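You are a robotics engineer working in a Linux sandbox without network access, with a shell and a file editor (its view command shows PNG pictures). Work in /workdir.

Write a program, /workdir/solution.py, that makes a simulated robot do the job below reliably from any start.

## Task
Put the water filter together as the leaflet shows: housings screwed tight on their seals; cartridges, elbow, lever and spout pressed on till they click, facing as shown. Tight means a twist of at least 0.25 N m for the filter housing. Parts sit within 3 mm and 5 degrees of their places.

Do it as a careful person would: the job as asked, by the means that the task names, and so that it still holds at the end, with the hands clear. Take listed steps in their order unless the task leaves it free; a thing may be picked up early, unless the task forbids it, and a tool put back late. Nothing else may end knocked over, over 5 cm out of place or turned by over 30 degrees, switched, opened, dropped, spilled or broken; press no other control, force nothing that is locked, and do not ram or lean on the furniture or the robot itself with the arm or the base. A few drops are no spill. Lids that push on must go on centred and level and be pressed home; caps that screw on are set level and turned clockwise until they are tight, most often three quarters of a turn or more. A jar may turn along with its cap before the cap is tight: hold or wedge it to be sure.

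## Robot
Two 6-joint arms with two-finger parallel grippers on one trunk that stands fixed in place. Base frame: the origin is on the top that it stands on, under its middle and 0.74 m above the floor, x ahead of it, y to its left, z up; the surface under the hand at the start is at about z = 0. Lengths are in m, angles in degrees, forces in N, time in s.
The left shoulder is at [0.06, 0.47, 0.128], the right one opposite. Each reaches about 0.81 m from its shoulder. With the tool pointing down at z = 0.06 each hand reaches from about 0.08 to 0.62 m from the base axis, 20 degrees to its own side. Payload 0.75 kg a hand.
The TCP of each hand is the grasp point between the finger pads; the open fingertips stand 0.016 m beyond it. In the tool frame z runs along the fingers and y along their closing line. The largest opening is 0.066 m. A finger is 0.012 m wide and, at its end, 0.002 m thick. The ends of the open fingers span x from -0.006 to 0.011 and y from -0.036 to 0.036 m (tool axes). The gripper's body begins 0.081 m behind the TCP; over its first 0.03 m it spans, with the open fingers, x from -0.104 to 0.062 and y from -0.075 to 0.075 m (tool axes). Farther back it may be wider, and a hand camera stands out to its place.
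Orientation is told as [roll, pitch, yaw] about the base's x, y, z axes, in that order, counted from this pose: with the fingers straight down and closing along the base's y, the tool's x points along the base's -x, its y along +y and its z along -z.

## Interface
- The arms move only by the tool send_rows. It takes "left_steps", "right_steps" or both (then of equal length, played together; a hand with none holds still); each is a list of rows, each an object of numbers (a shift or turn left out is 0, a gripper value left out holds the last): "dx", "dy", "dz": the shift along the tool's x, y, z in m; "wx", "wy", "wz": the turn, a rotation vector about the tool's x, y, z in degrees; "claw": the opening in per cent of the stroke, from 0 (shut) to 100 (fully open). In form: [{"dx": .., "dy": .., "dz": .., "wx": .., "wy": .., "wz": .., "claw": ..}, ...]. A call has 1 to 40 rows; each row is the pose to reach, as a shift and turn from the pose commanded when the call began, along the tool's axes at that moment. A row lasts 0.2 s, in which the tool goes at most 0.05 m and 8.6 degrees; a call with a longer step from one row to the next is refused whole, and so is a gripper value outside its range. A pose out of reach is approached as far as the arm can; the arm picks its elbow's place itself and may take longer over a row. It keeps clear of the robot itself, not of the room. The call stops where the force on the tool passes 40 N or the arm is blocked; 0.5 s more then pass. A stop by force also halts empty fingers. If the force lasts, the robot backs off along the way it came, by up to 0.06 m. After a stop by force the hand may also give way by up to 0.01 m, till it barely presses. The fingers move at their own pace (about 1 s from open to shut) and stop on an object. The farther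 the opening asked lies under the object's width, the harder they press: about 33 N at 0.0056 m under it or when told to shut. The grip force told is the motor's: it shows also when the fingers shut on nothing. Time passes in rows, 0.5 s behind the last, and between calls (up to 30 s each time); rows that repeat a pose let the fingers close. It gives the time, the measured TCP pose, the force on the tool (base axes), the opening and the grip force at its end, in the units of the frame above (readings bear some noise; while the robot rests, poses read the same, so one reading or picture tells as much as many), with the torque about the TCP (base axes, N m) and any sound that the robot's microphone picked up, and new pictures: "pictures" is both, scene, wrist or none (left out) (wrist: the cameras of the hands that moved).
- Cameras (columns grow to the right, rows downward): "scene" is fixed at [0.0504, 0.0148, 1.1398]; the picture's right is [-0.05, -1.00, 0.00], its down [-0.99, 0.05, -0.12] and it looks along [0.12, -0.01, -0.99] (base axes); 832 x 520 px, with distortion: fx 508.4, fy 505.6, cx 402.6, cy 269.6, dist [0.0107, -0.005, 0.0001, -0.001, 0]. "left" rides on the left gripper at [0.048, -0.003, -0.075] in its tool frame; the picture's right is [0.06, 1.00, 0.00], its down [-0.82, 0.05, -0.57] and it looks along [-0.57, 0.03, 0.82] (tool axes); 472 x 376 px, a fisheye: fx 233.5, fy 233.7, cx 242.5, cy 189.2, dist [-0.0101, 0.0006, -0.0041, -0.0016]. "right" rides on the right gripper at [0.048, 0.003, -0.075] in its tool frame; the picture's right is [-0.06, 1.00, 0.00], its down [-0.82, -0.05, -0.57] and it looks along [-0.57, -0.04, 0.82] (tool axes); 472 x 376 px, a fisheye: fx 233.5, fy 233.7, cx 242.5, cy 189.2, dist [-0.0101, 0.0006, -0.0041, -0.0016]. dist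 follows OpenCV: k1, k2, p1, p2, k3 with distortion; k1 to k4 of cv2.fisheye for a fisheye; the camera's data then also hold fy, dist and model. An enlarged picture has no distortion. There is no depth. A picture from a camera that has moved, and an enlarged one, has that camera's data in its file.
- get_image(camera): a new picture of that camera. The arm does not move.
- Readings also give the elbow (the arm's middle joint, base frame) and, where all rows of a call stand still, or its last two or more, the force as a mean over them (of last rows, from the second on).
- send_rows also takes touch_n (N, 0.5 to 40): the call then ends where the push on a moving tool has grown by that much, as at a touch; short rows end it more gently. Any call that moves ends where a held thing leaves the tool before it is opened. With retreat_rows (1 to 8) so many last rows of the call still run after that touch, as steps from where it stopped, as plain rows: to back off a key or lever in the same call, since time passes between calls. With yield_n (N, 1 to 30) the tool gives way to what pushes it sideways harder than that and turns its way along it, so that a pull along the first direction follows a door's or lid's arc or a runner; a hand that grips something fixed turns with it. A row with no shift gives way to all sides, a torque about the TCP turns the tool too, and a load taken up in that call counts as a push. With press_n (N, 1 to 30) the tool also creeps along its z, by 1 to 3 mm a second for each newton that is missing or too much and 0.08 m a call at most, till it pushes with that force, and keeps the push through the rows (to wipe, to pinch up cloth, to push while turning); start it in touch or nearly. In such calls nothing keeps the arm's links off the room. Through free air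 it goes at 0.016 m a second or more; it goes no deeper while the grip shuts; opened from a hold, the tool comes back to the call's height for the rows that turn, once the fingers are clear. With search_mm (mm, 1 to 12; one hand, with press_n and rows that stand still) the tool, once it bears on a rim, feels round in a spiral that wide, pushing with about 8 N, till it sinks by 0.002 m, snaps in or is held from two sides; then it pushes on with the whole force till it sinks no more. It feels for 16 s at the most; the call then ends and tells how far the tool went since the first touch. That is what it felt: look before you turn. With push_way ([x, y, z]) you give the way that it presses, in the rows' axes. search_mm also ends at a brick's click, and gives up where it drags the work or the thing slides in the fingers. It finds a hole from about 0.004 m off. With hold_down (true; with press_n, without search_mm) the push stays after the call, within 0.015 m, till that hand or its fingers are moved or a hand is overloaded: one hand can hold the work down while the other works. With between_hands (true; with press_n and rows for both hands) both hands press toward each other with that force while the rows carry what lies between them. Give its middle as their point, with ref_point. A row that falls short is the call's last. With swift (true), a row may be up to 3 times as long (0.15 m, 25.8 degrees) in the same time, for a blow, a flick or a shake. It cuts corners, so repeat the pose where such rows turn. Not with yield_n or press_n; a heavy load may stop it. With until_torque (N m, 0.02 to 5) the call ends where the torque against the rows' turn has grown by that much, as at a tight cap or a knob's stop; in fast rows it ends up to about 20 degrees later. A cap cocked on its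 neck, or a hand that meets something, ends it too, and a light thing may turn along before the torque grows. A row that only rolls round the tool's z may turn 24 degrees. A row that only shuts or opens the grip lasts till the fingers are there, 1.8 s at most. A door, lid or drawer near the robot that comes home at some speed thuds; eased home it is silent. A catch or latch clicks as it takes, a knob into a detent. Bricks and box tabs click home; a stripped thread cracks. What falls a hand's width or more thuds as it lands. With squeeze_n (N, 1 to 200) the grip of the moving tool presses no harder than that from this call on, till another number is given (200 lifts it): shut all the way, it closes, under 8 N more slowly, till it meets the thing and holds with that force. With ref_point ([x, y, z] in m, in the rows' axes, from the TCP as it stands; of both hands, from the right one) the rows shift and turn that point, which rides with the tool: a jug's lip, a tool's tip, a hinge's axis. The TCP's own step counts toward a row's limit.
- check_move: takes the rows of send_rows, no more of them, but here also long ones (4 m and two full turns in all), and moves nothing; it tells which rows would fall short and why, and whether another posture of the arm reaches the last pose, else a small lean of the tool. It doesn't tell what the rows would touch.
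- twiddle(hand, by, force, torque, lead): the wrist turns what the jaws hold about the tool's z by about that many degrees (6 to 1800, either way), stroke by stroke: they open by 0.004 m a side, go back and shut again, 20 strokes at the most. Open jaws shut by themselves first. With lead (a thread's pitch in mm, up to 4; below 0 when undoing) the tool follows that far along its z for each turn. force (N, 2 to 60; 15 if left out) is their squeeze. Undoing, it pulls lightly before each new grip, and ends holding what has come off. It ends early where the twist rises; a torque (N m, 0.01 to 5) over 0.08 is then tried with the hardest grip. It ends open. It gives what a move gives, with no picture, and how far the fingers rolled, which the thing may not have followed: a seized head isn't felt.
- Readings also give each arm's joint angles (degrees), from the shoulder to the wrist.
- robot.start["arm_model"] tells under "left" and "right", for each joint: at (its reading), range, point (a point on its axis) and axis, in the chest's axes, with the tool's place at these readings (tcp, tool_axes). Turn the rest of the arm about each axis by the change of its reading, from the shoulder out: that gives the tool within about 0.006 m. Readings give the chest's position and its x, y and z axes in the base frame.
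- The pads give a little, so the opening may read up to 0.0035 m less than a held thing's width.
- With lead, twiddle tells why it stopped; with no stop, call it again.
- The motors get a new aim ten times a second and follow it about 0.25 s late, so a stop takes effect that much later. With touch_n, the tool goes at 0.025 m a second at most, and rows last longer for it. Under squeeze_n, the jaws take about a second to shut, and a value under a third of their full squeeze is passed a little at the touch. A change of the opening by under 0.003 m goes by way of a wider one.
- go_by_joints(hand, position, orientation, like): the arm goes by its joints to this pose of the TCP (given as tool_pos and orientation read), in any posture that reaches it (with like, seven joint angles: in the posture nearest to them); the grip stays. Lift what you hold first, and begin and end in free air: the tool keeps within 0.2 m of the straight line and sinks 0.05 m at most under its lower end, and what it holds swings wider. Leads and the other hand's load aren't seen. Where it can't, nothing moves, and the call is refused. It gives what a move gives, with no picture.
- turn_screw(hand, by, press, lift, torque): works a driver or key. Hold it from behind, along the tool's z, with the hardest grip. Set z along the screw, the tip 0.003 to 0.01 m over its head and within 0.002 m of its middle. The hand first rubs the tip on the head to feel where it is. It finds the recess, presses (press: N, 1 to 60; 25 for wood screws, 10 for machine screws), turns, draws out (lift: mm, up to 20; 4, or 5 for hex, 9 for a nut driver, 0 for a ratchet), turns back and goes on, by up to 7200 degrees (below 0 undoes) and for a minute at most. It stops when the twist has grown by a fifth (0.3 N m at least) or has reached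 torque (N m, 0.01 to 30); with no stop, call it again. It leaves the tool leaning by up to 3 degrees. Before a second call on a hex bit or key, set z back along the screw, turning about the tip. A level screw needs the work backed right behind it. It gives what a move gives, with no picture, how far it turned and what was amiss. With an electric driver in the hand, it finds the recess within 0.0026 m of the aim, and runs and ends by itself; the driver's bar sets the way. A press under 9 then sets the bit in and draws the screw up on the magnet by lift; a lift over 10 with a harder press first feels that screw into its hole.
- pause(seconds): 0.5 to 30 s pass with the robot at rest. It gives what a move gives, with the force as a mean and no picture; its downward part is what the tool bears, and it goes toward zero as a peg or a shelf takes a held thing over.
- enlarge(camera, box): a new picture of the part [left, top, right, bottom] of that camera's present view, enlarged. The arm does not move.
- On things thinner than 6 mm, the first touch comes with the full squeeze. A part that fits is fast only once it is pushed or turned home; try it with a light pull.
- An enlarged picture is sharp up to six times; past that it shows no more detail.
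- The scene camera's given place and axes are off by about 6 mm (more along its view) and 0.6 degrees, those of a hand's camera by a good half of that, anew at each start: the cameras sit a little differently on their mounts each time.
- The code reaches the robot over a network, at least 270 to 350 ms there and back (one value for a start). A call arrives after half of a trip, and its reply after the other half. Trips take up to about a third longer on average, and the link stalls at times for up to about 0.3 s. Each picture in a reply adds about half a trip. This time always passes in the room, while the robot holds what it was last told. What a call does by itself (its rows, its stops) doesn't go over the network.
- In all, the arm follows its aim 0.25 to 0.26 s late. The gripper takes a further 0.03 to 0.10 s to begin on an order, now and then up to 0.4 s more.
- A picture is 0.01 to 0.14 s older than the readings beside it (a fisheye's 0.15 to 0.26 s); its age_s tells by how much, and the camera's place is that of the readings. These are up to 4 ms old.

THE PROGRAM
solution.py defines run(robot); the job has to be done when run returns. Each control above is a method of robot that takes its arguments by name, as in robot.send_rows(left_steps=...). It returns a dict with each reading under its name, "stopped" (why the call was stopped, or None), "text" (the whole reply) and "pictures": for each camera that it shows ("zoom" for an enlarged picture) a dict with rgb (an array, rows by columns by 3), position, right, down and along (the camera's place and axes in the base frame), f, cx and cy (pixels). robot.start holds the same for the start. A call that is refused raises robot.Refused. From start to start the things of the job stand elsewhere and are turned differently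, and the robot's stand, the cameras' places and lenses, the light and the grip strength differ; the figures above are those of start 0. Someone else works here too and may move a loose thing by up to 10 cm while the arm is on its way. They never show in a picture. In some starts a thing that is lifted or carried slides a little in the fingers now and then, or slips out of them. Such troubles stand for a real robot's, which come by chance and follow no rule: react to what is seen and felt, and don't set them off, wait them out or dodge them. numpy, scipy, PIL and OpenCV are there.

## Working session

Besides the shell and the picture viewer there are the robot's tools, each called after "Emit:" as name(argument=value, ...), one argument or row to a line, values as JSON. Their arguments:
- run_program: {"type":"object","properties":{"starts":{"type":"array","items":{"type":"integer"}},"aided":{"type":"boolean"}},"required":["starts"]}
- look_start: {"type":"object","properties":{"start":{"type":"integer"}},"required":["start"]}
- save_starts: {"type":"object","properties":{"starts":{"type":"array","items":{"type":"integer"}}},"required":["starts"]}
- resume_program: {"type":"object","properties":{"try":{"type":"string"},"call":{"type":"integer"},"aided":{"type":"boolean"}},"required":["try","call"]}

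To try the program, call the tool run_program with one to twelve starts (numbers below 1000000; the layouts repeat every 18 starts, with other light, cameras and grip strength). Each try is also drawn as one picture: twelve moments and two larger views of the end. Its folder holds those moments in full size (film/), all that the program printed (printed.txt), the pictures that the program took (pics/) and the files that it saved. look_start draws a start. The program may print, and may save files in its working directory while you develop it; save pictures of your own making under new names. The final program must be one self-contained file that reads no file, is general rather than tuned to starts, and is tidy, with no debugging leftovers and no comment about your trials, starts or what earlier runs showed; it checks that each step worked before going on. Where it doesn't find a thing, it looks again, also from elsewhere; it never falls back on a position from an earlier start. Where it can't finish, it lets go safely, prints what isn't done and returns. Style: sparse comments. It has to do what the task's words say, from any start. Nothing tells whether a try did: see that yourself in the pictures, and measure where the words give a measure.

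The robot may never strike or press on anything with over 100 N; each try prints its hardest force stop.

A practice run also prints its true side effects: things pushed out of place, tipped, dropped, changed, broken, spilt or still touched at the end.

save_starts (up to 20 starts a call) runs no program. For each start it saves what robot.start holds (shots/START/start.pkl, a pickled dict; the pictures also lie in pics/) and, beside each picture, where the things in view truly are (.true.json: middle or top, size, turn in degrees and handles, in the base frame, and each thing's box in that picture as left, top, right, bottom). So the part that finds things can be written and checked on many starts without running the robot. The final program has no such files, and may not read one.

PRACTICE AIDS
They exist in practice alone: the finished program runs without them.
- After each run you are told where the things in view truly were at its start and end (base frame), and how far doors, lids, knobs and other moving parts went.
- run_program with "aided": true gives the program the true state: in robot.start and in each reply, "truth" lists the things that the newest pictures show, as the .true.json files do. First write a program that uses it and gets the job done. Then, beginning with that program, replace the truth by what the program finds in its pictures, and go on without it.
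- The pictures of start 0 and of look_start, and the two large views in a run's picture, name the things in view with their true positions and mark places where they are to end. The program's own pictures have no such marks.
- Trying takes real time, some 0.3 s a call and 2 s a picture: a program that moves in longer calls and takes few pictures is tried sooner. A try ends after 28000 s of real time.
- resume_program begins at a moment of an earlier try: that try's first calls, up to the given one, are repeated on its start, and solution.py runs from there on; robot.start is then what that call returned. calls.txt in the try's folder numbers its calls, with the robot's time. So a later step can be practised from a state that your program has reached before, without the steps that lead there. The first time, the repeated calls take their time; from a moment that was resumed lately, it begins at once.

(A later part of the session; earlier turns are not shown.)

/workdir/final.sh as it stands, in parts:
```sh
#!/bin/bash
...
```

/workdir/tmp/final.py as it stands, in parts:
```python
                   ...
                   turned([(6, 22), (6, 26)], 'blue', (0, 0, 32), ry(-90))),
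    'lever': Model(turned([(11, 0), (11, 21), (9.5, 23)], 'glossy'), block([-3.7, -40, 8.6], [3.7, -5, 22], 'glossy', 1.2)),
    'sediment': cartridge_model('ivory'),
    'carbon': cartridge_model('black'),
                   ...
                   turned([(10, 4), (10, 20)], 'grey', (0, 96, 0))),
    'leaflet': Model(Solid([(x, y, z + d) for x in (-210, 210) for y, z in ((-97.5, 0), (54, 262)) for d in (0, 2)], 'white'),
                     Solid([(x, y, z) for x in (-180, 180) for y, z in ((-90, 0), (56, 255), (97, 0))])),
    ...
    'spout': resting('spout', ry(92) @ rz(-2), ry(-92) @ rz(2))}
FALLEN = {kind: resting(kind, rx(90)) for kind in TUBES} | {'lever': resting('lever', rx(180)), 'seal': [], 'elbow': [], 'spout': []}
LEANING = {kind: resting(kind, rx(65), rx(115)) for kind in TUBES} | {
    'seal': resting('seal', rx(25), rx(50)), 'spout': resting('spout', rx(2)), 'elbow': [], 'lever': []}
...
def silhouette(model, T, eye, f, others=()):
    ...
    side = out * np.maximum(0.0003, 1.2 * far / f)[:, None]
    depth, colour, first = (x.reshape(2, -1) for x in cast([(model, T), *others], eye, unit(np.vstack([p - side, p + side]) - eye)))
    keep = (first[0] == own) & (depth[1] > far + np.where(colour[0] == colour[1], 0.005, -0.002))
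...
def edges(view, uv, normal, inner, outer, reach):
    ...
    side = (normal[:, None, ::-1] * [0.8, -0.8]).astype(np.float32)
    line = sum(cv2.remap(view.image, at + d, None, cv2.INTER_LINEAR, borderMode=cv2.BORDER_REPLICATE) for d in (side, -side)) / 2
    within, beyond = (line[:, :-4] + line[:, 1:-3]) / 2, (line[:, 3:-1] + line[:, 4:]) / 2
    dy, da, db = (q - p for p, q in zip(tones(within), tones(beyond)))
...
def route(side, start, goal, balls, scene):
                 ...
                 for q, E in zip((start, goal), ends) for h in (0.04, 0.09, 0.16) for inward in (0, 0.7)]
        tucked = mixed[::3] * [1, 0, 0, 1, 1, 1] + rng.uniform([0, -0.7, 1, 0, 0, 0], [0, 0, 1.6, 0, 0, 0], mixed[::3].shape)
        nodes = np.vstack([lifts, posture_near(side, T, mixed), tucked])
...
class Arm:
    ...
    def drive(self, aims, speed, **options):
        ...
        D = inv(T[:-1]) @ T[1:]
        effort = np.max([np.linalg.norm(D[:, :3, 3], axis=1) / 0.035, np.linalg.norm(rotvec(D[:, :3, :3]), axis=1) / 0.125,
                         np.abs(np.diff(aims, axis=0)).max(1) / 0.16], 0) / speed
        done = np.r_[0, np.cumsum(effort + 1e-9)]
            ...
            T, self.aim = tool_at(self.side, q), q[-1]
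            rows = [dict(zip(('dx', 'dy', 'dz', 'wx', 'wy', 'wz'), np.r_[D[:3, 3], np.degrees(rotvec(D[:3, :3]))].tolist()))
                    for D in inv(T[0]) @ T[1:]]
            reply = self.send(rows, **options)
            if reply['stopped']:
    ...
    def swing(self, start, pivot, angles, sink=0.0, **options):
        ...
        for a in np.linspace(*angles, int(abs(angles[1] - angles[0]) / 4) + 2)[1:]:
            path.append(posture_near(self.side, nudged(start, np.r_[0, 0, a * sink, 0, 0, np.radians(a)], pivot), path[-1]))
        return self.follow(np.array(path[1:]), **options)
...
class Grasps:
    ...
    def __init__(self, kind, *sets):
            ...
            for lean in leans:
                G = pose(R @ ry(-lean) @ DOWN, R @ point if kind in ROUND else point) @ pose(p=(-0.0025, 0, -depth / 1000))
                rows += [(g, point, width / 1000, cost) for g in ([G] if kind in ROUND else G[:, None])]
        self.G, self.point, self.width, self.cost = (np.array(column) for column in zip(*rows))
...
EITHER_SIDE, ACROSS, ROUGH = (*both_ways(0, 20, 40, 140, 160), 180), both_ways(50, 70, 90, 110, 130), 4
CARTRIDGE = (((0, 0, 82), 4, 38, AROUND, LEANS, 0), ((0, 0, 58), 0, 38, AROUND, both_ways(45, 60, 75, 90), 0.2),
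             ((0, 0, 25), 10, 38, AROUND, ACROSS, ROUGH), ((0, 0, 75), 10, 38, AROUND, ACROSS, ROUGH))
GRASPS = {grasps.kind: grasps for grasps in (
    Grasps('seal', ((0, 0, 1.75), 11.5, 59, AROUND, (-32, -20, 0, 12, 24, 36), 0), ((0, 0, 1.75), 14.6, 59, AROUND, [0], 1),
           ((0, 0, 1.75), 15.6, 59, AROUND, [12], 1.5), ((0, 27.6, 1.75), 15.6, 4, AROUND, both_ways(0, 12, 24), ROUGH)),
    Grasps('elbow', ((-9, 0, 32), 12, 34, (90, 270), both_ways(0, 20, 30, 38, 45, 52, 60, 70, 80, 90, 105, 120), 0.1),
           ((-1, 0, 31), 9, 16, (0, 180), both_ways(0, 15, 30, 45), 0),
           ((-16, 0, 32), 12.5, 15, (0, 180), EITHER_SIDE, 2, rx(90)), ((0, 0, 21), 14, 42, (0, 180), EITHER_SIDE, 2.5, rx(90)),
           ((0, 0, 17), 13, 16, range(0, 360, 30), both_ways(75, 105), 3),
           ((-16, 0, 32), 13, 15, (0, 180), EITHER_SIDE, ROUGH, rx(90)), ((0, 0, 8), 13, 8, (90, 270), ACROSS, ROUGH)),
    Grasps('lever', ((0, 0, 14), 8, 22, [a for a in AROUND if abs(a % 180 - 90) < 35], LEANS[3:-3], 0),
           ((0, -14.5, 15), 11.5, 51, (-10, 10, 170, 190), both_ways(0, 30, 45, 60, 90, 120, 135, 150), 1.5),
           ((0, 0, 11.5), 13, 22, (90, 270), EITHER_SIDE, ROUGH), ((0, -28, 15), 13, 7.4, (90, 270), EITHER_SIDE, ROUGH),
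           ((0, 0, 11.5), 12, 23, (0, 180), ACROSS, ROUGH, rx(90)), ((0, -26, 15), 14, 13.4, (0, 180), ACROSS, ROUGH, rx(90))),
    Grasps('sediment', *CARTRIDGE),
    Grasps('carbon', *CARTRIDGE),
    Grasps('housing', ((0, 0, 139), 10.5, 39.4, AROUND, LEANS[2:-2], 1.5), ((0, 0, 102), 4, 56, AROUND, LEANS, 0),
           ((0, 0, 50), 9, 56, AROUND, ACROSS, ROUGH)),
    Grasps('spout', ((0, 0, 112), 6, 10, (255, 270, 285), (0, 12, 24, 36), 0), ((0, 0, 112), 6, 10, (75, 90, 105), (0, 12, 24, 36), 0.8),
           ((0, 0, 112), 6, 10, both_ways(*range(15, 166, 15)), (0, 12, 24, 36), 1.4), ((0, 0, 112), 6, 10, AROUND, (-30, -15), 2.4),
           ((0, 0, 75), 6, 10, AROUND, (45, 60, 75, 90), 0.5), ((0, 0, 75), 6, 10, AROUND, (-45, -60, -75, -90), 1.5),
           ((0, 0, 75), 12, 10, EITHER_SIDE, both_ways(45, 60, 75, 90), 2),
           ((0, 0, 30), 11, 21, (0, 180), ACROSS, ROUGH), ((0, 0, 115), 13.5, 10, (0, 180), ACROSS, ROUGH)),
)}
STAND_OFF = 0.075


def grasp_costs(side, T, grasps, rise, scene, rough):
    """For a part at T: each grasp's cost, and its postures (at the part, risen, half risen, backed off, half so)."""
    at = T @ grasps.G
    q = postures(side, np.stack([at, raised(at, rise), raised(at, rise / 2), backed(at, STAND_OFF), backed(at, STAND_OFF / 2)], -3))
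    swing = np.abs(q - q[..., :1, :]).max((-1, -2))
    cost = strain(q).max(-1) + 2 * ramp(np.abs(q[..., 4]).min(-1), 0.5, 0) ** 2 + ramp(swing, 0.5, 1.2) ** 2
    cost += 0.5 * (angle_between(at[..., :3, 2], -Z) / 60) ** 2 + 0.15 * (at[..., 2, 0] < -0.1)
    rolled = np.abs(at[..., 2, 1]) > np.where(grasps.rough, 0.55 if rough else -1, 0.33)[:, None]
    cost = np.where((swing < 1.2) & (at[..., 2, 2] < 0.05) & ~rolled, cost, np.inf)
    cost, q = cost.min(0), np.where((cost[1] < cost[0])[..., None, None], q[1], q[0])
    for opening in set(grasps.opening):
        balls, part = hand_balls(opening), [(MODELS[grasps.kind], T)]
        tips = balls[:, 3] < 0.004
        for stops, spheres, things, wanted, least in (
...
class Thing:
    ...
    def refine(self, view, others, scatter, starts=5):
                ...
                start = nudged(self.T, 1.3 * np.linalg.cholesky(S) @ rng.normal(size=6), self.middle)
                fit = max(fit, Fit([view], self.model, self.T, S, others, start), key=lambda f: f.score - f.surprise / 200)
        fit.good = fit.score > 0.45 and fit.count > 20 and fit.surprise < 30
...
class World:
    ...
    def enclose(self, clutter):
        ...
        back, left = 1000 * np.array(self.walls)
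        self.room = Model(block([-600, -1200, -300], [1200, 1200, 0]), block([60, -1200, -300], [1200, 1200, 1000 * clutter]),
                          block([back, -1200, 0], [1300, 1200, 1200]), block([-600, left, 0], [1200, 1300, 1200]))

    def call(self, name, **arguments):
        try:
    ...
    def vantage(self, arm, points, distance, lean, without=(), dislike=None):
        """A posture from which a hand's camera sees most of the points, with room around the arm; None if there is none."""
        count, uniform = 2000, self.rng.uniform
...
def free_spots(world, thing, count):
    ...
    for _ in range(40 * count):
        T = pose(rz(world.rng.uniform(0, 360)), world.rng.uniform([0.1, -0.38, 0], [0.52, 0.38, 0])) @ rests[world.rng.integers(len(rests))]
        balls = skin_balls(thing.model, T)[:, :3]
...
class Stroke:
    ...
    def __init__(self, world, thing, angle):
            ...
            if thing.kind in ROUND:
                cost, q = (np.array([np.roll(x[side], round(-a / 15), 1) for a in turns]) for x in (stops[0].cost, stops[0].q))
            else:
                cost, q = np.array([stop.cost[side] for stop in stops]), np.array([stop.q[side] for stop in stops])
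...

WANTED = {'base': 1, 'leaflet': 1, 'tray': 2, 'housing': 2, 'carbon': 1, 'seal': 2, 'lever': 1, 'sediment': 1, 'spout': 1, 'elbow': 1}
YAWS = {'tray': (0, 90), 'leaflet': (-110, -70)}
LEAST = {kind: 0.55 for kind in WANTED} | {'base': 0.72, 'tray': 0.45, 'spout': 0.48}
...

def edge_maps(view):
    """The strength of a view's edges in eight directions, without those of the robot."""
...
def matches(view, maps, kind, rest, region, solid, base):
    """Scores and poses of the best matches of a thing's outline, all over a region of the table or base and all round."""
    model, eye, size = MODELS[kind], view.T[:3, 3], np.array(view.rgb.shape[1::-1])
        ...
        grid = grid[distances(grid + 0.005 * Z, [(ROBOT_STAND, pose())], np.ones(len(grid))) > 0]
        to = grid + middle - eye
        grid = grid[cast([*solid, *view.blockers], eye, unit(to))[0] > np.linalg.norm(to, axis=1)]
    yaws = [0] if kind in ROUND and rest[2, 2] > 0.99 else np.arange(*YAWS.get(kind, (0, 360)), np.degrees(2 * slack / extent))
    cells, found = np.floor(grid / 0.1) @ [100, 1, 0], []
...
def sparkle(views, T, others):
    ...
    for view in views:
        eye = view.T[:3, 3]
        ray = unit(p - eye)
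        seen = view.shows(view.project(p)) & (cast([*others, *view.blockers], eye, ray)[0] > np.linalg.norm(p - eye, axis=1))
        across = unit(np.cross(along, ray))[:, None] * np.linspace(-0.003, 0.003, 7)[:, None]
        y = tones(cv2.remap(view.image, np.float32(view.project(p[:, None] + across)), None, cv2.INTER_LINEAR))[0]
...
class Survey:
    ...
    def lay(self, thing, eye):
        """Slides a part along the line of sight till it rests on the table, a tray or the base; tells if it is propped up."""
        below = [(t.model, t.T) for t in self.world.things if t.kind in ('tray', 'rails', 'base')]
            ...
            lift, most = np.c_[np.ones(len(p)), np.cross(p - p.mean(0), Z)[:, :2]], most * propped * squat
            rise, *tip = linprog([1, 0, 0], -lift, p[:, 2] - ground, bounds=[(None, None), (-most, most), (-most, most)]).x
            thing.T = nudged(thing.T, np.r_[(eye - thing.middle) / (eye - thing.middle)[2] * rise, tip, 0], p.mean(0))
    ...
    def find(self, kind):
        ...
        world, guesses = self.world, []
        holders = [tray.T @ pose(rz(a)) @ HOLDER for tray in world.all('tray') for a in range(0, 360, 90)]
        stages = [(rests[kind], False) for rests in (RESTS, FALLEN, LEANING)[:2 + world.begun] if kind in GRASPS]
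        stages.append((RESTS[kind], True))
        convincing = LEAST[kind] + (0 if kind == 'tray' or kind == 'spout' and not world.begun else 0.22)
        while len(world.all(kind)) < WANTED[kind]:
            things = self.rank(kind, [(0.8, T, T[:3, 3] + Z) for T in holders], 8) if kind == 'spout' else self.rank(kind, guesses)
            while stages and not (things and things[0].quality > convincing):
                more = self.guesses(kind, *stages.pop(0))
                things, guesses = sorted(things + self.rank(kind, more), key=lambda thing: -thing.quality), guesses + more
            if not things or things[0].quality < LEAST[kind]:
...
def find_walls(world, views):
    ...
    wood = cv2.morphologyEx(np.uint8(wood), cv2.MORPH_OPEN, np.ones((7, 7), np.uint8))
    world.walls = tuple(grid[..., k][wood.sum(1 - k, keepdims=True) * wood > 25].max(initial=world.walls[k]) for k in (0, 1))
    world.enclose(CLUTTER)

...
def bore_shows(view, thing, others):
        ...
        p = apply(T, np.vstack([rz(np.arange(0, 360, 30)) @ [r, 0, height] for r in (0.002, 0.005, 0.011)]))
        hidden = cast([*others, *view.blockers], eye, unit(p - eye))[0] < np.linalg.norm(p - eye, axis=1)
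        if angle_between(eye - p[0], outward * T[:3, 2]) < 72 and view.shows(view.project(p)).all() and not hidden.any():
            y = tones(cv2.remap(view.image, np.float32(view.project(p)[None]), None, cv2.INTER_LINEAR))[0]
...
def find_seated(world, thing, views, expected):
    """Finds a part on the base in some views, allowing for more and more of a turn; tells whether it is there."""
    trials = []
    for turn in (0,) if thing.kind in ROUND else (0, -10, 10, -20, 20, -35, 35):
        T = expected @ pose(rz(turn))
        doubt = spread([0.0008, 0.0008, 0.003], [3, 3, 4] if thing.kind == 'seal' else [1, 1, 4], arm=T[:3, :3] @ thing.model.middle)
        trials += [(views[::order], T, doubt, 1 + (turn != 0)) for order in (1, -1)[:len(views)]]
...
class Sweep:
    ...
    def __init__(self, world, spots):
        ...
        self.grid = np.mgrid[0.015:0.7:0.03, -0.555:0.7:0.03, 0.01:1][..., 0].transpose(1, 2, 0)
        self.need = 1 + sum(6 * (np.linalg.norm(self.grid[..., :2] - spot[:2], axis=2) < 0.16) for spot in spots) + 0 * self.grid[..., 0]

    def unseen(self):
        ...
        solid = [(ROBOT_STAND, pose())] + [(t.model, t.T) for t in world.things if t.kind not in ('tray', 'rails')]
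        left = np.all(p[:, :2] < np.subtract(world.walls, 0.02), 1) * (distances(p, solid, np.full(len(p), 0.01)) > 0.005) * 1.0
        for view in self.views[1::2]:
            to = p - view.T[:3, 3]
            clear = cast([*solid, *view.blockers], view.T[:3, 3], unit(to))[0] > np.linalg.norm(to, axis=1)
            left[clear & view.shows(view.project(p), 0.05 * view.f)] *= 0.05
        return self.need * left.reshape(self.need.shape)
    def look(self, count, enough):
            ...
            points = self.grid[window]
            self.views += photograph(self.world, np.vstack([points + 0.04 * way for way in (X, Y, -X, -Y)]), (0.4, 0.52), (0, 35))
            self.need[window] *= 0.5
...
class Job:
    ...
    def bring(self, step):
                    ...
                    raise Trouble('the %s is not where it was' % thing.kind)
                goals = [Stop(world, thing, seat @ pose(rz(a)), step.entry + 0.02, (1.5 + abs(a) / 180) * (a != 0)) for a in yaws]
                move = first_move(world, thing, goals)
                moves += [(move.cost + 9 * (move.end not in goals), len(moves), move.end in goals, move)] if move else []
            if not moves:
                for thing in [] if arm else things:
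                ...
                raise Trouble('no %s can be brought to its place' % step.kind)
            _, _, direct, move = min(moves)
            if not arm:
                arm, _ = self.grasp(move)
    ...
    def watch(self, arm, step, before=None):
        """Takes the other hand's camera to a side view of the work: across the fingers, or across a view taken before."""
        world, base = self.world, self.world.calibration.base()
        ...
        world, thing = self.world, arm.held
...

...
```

```bash
cd /workdir; for s in 023_start67 024_start72 024_start74 024_start76; do grep -A30 Traceback runs/$s/dev.txt | tail -4 | cut -c1-150; done
cat > tmp/ed.py <<'E'
from sub import sub
sub('parts', "    'lever': Model(turned([(11, 0), (11, 21), (9.5, 23)], 'glossy'), block(", "    'lever': Model(turned([(11, 0), (11, 21), (9.5, 23)], 'glossy'),\n                   block(")
sub('parts', "    'leaflet': Model(Solid([(x, y, z + d) for x in (-210, 210) for y, z in ((-97.5, 0), (54, 262)) for d in (0, 2)], 'white'),",
    "    'leaflet': Model(Solid([(x, y, z) for x in (-210, 210) for y, z in ((-97.5, 0), (-97.5, 2), (54, 262), (54, 264))],\n                           'white'),")
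sub('parts', "| {'lever': resting('lever', rx(180)), 'seal': [], 'elbow': [], 'spout': []}", "| {\n    'lever': resting('lever', rx(180)), 'seal': [], 'elbow': [], 'spout': []}")
sub('fit', "    depth, colour, first = (x.reshape(2, -1) for x in cast([(model, T), *others], eye, unit(np.vstack([p - side, p + side]) - eye)))",
    "    rays = unit(np.vstack([p - side, p + side]) - eye)\n    depth, colour, first = (x.reshape(2, -1) for x in cast([(model, T), *others], eye, rays))")
sub('fit', "borderMode=cv2.BORDER_REPLICATE) for d in (side, -side)) / 2", "borderMode=cv2.BORDER_REPLICATE)\n               for d in (side, -side)) / 2")
sub('arm', "        tucked = mixed[::3] * [1, 0, 0, 1, 1, 1] + rng.uniform([0, -0.7, 1, 0, 0, 0], [0, 0, 1.6, 0, 0, 0], mixed[::3].shape)",
    "        tucked = mixed[::3].copy()\n        tucked[:, 1:3] = rng.uniform([-0.7, 1], [0, 1.6], (len(tucked), 2))")
sub('arm', "        effort = np.max([np.linalg.norm(D[:, :3, 3], axis=1) / 0.035, np.linalg.norm(rotvec(D[:, :3, :3]), axis=1) / 0.125,\n                         np.abs(np.diff(aims, axis=0)).max(1) / 0.16], 0) / speed",
    "        shift, turn = np.linalg.norm(D[:, :3, 3], axis=1), np.linalg.norm(rotvec(D[:, :3, :3]), axis=1)\n        effort = np.max([shift / 0.035, turn / 0.125, np.abs(np.diff(aims, axis=0)).max(1) / 0.16], 0) / speed")
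sub('arm', "            rows = [dict(zip(('dx', 'dy', 'dz', 'wx', 'wy', 'wz'), np.r_[D[:3, 3], np.degrees(rotvec(D[:3, :3]))].tolist()))\n                    for D in inv(T[0]) @ T[1:]]\n            reply = self.send(rows, **options)",
    "            rows = [np.r_[D[:3, 3], np.degrees(rotvec(D[:3, :3]))].tolist() for D in inv(T[0]) @ T[1:]]\n            reply = self.send([dict(zip(('dx', 'dy', 'dz', 'wx', 'wy', 'wz'), row)) for row in rows], **options)")
sub('arm', "            path.append(posture_near(self.side, nudged(start, np.r_[0, 0, a * sink, 0, 0, np.radians(a)], pivot), path[-1]))",
    "            T = nudged(start, np.r_[0, 0, a * sink, 0, 0, np.radians(a)], pivot)\n            path.append(posture_near(self.side, T, path[-1]))")
sub('grasp', "                G = pose(R @ ry(-lean) @ DOWN, R @ point if kind in ROUND else point) @ pose(p=(-0.0025, 0, -depth / 1000))",
    "                G = pose(R @ ry(-lean) @ DOWN, R @ point if kind in ROUND else point)\n                G = G @ pose(p=(-0.0025, 0, -depth / 1000))")
s = open('/workdir/src/grasp.py').read()
a, b = s.index("CARTRIDGE = "), s.index("STAND_OFF = ")
s = s[:a] + '''CARTRIDGE = (((0, 0, 82), 4, 38, AROUND, LEANS, 0),
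             ((0, 0, 58), 0, 38, AROUND, both_ways(45, 60, 75, 90), 0.2),
             ((0, 0, 25), 10, 38, AROUND, ACROSS, ROUGH),
             ((0, 0, 75), 10, 38, AROUND, ACROSS, ROUGH))
GRASPS = {grasps.kind: grasps for grasps in (
    Grasps('seal',
           ((0, 0, 1.75), 11.5, 59, AROUND, (-32, -20, 0, 12, 24, 36), 0),
           ((0, 0, 1.75), 14.6, 59, AROUND, [0], 1),
           ((0, 0, 1.75), 15.6, 59, AROUND, [12], 1.5),
           ((0, 27.6, 1.75), 15.6, 4, AROUND, both_ways(0, 12, 24), ROUGH)),
    Grasps('elbow',
           ((-9, 0, 32), 12, 34, (90, 270), both_ways(0, 20, 30, 38, 45, 52, 60, 70, 80, 90, 105, 120), 0.1),
           ((-1, 0, 31), 9, 16, (0, 180), both_ways(0, 15, 30, 45), 0),
           ((-16, 0, 32), 12.5, 15, (0, 180), EITHER_SIDE, 2, rx(90)),
           ((0, 0, 21), 14, 42, (0, 180), EITHER_SIDE, 2.5, rx(90)),
           ((0, 0, 17), 13, 16, range(0, 360, 30), both_ways(75, 105), 3),
           ((-16, 0, 32), 13, 15, (0, 180), EITHER_SIDE, ROUGH, rx(90)),
           ((0, 0, 8), 13, 8, (90, 270), ACROSS, ROUGH)),
    Grasps('lever',
           ((0, 0, 14), 8, 22, [a for a in AROUND if abs(a % 180 - 90) < 35], LEANS[3:-3], 0),
           ((0, -14.5, 15), 11.5, 51, (-10, 10, 170, 190), both_ways(0, 30, 45, 60, 90, 120, 135, 150), 1.5),
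           ((0, 0, 11.5), 13, 22, (90, 270), EITHER_SIDE, ROUGH),
           ((0, -28, 15), 13, 7.4, (90, 270), EITHER_SIDE, ROUGH),
           ((0, 0, 11.5), 12, 23, (0, 180), ACROSS, ROUGH, rx(90)),
           ((0, -26, 15), 14, 13.4, (0, 180), ACROSS, ROUGH, rx(90))),
    Grasps('sediment', *CARTRIDGE),
    Grasps('carbon', *CARTRIDGE),
    Grasps('housing',
           ((0, 0, 139), 10.5, 39.4, AROUND, LEANS[2:-2], 1.5),
           ((0, 0, 102), 4, 56, AROUND, LEANS, 0),
           ((0, 0, 50), 9, 56, AROUND, ACROSS, ROUGH)),
    Grasps('spout',
           ((0, 0, 112), 6, 10, (255, 270, 285), (0, 12, 24, 36), 0),
           ((0, 0, 112), 6, 10, (75, 90, 105), (0, 12, 24, 36), 0.8),  # the bend hides the foot from the camera
           ((0, 0, 112), 6, 10, both_ways(*range(15, 166, 15)), (0, 12, 24, 36), 1.4),
           ((0, 0, 112), 6, 10, AROUND, (-30, -15), 2.4),
           ((0, 0, 75), 6, 10, AROUND, (45, 60, 75, 90), 0.5),
           ((0, 0, 75), 6, 10, AROUND, (-45, -60, -75, -90), 1.5),
           ((0, 0, 75), 12, 10, EITHER_SIDE, both_ways(45, 60, 75, 90), 2),
           ((0, 0, 30), 11, 21, (0, 180), ACROSS, ROUGH),
           ((0, 0, 115), 13.5, 10, (0, 180), ACROSS, ROUGH)),
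)}
''' + s[b:]
open('/workdir/src/grasp.py', 'w').write(s)
sub('grasp', "    q = postures(side, np.stack([at, raised(at, rise), raised(at, rise / 2), backed(at, STAND_OFF), backed(at, STAND_OFF / 2)], -3))",
    "    tools = [at, raised(at, rise), raised(at, rise / 2), backed(at, STAND_OFF), backed(at, STAND_OFF / 2)]\n    q = postures(side, np.stack(tools, -3))")
sub('world', "                fit = max(fit, Fit([view], self.model, self.T, S, others, start), key=lambda f: f.score - f.surprise / 200)",
    "                other = Fit([view], self.model, self.T, S, others, start)\n                fit = max(fit, other, key=lambda f: f.score - f.surprise / 200)")
sub('world', "        self.room = Model(block([-600, -1200, -300], [1200, 1200, 0]), block([60, -1200, -300], [1200, 1200, 1000 * clutter]),\n                          block([back, -1200, 0], [1300, 1200, 1200]), block([-600, left, 0], [1200, 1300, 1200]))",
    "        self.room = Model(block([-600, -1200, -300], [1200, 1200, 0]),\n                          block([60, -1200, -300], [1200, 1200, 1000 * clutter]),\n                          block([back, -1200, 0], [1300, 1200, 1200]),\n                          block([-600, left, 0], [1200, 1300, 1200]))")
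sub('world', '''"""A posture from which a hand's camera sees most of the points, with room around the arm; None if there is none."""''', '''"""A posture from which a hand's camera sees most of the points, with room around the arm, or None."""''')
sub('plan', "        T = pose(rz(world.rng.uniform(0, 360)), world.rng.uniform([0.1, -0.38, 0], [0.52, 0.38, 0])) @ rests[world.rng.integers(len(rests))]",
    "        spot = pose(rz(world.rng.uniform(0, 360)), world.rng.uniform([0.1, -0.38, 0], [0.52, 0.38, 0]))\n        T = spot @ rests[world.rng.integers(len(rests))]")
sub('plan', "for a in turns]) for x in (stops[0].cost, stops[0].q))", "for a in turns])\n                           for x in (stops[0].cost, stops[0].q))")
sub('find', "'seal': 2, 'lever': 1, 'sediment': 1, 'spout': 1, 'elbow': 1}", "'seal': 2,\n          'lever': 1, 'sediment': 1, 'spout': 1, 'elbow': 1}")
sub('find', '''"""Scores and poses of the best matches of a thing's outline, all over a region of the table or base and all round."""''', '''"""Scores and poses of the best matches of a thing's outline, all round and all over a region."""''')
sub('find', "    yaws = [0] if kind in ROUND and rest[2, 2] > 0.99 else np.arange(*YAWS.get(kind, (0, 360)), np.degrees(2 * slack / extent))",
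    "    step = 360 if kind in ROUND and rest[2, 2] > 0.99 else np.degrees(2 * slack / extent)\n    yaws = np.arange(*YAWS.get(kind, (0, 360)), step)")
sub('find', "        seen = view.shows(view.project(p)) & (cast([*others, *view.blockers], eye, ray)[0] > np.linalg.norm(p - eye, axis=1))\n", "        seen = view.shows(view.project(p)) & in_sight(view, p, others)\n")
sub('find', "        eye = view.T[:3, 3]\n        ray = unit(p - eye)\n", "        ray = unit(p - view.T[:3, 3])\n")
sub('find', "def edge_maps(view):", '''def in_sight(view, p, scene):
    """Which of some points neither a scene nor the robot hides from a view's camera."""
    to = p - view.T[:3, 3]
    return cast([*scene, *view.blockers], view.T[:3, 3], unit(to))[0] > np.linalg.norm(to, axis=1)


def edge_maps(view):''')
sub('find', "        to = grid + middle - eye\n        grid = grid[cast([*solid, *view.blockers], eye, unit(to))[0] > np.linalg.norm(to, axis=1)]\n", "        grid = grid[in_sight(view, grid + middle, solid)]\n")
sub('find', "        hidden = cast([*others, *view.blockers], eye, unit(p - eye))[0] < np.linalg.norm(p - eye, axis=1)\n        if angle_between(eye - p[0], outward * T[:3, 2]) < 72 and view.shows(view.project(p)).all() and not hidden.any():",
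    "        seen = view.shows(view.project(p)) & in_sight(view, p, others)\n        if angle_between(eye - p[0], outward * T[:3, 2]) < 72 and seen.all():")
sub('find', "        left = np.all(p[:, :2] < np.subtract(world.walls, 0.02), 1) * (distances(p, solid, np.full(len(p), 0.01)) > 0.005) * 1.0\n        for view in self.views[1::2]:\n            to = p - view.T[:3, 3]\n            clear = cast([*solid, *view.blockers], view.T[:3, 3], unit(to))[0] > np.linalg.norm(to, axis=1)\n            left[clear & view.shows(view.project(p), 0.05 * view.f)] *= 0.05",
    "        free = distances(p, solid, np.full(len(p), 0.01)) > 0.005\n        left = np.float64(free & np.all(p[:, :2] < np.subtract(world.walls, 0.02), 1))\n        for view in self.views[1::2]:\n            left[in_sight(view, p, solid) & view.shows(view.project(p), 0.05 * view.f)] *= 0.05")
sub('find', '''"""Slides a part along the line of sight till it rests on the table, a tray or the base; tells if it is propped up."""''', '''"""Slides a part along the line of sight till it rests on something; tells if it is propped up."""''')
sub('find', "            rise, *tip = linprog([1, 0, 0], -lift, p[:, 2] - ground, bounds=[(None, None), (-most, most), (-most, most)]).x",
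    "            rise, *tip = linprog([1, 0, 0], -lift, p[:, 2] - ground, bounds=[(None, None)] + 2 * [(-most, most)]).x")
sub('find', "        holders = [tray.T @ pose(rz(a)) @ HOLDER for tray in world.all('tray') for a in range(0, 360, 90)]\n",
    "        holders = [tray.T @ pose(rz(a)) @ HOLDER for tray in world.all('tray') for a in range(0, 360, 90)]\n        upright = [(0.8, T, T[:3, 3] + Z) for T in holders]\n")
sub('find', "self.rank(kind, [(0.8, T, T[:3, 3] + Z) for T in holders], 8) if", "self.rank(kind, upright, 8) if")
sub('find', "                things, guesses = sorted(things + self.rank(kind, more), key=lambda thing: -thing.quality), guesses + more",
    "                things = sorted(things + self.rank(kind, more), key=lambda thing: -thing.quality)\n                guesses += more")
sub('find', "    world.walls = tuple(grid[..., k][wood.sum(1 - k, keepdims=True) * wood > 25].max(initial=world.walls[k]) for k in (0, 1))",
    "    world.walls = tuple(grid[..., k][wood.sum(1 - k, keepdims=True) * wood > 25].max(initial=world.walls[k])\n                        for k in (0, 1))")
sub('find', "    trials = []\n    for turn in (0,) if thing.kind in ROUND", "    trials, tilt = [], 3 if thing.kind == 'seal' else 1\n    for turn in (0,) if thing.kind in ROUND")
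sub('find', "[3, 3, 4] if thing.kind == 'seal' else [1, 1, 4], arm=", "[tilt, tilt, 4], arm=")
sub('find', "        self.need = 1 + sum(6 * (np.linalg.norm(self.grid[..., :2] - spot[:2], axis=2) < 0.16) for spot in spots) + 0 * self.grid[..., 0]",
    "        self.need = np.ones(self.grid.shape[:2])\n        for spot in spots:\n            self.need += 6 * (np.linalg.norm(self.grid[..., :2] - spot[:2], axis=2) < 0.16)")
sub('find', "            self.views += photograph(self.world, np.vstack([points + 0.04 * way for way in (X, Y, -X, -Y)]), (0.4, 0.52), (0, 35))",
    "            around = np.vstack([points + 0.04 * way for way in (X, Y, -X, -Y)])\n            self.views += photograph(self.world, around, (0.4, 0.52), (0, 35))")
sub('job', "step.entry + 0.02, (1.5 + abs(a) / 180) * (a != 0)) for a in yaws]", "step.entry + 0.02, (1.5 + abs(a) / 180) * (a != 0))\n                         for a in yaws]")
sub('job', "                moves += [(move.cost + 9 * (move.end not in goals), len(moves), move.end in goals, move)] if move else []\n", "                moves += [(move, move.end in goals)] if move else []\n")
sub('job', "            _, _, direct, move = min(moves)\n", "            move, direct = min(moves, key=lambda entry: entry[0].cost - 9 * entry[1])\n")
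sub('job', '''"""Takes the other hand's camera to a side view of the work: across the fingers, or across a view taken before."""''', '''"""Takes the other hand's camera to a side view of the work: across the fingers, or across an earlier view."""''')
sub('job', "        socket = apply(world.calibration.base() @ seat, rz(np.arange(0, 360, 90)) @ [thing.model.half[0] + 0.003, 0, entry])",
    "        rim = rz(np.arange(0, 360, 90)) @ [thing.model.half[0] + 0.003, 0, entry]\n        socket = apply(world.calibration.base() @ seat, rim)")
sub('job', "            if np.isfinite(strain(path)).all() and clearance(arm.side, path[-1], arm.balls(), world.obstacles(arm)) > 0.025:\n                return way and arm.follow(path[1:], 0.3)",
    "            if np.isfinite(strain(path)).all() and clearance(arm.side, path[-1], arm.balls(), obstacles) > 0.025:\n                return way and arm.follow(path[1:], 0.3)")
sub('job', "        for way in (0, 0.04, 0.075, 0.11, 0.14):", "        obstacles = world.obstacles(arm)\n        for way in (0, 0.04, 0.075, 0.11, 0.14):")
sub('job', "wary=False, rough=True)) for T in free_spots(world, arm.held, 60)]", "wary=False, rough=True))\n                             for T in free_spots(world, arm.held, 60)]")
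E
python - <<'E'
exec(open('/workdir/tmp/ed.py').read())
E
./final.sh /workdir/tmp/final.py; awk 'length>120{print FNR": "$0}' tmp/final.py
```

```text
                       ^^^^^^^^^^^^^^^^^^^^^^^^^^^^^^^^^^^^
RuntimeError: dev time limit

[1141 3004s] END cpu 867.069324833
                                  ^^^^^^^^^^^^^
AttributeError: 'NoneType' object has no attribute 'corners'

[1638 3609s] END cpu 574.204322379
                                  ^^^^^^^^^^^^^
AttributeError: 'NoneType' object has no attribute 'corners'

[2236 4804s] END cpu 573.547198658
                                  ^^^^^^^^^^^^^
AttributeError: 'NoneType' object has no attribute 'corners'

[1430 3157s] END cpu 409.687634788
  2095  13225 104544 /workdir/tmp/final.py
```

```bash
cd /workdir && ls && wc -l src/*.py && cat build.sh final.sh
```

```text
__pycache__
build.sh
dev.py
final.sh
ft.py
fv.py
mont.py
old
pics
q.py
replay.py
runs
shots
show.sh
solution.py
src
start0
sub.py
t1.py
t10.py
t2.py
t20.py
t21.py
t22.py
t23.py
t24.py
t25.py
t26.py
t27.py
t28.py
t29.py
t3.py
t30.py
t31.py
t32.py
t33.py
t34.py
t35.py
t36.py
t37.py
t38.py
t39.py
t4.py
t40.py
t41.py
t42.py
t43.py
t44.py
t45.py
t5.py
t6.py
t7.py
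t8.py
t9.py
tmp
   224 src/arm.py
    75 src/calib.py
    37 src/cam.py
    56 src/devlib.py
    31 src/exp.py
     6 src/exp1.py
     4 src/exp2.py
    22 src/exp3.py
     8 src/exp4.py
    41 src/exp5.py
    25 src/fake.py
   451 src/find.py
   151 src/fit.py
    98 src/grasp.py
   453 src/job.py
   167 src/kin.py
    89 src/parts.py
    96 src/plan.py
   101 src/solid.py
   190 src/world.py
  2325 total
#!/bin/bash
# usage: build.sh extra modules
cd /workdir/src; out=/workdir/solution.py; : > $out
for m in kin cam solid parts fit calib arm grasp world plan find job "$@"; do [ -f $m.py ] && cat $m.py >> $out; done
python -m py_compile $out && wc -l $out
#!/bin/bash
# the final build: no dev lines
cd /workdir/src; cat kin.py cam.py solid.py parts.py fit.py calib.py arm.py grasp.py world.py plan.py find.py job.py | grep -v '#dev$' > ${1:-/workdir/solution.py}
python -m py_compile ${1:-/workdir/solution.py} && wc ${1:-/workdir/solution.py}
```

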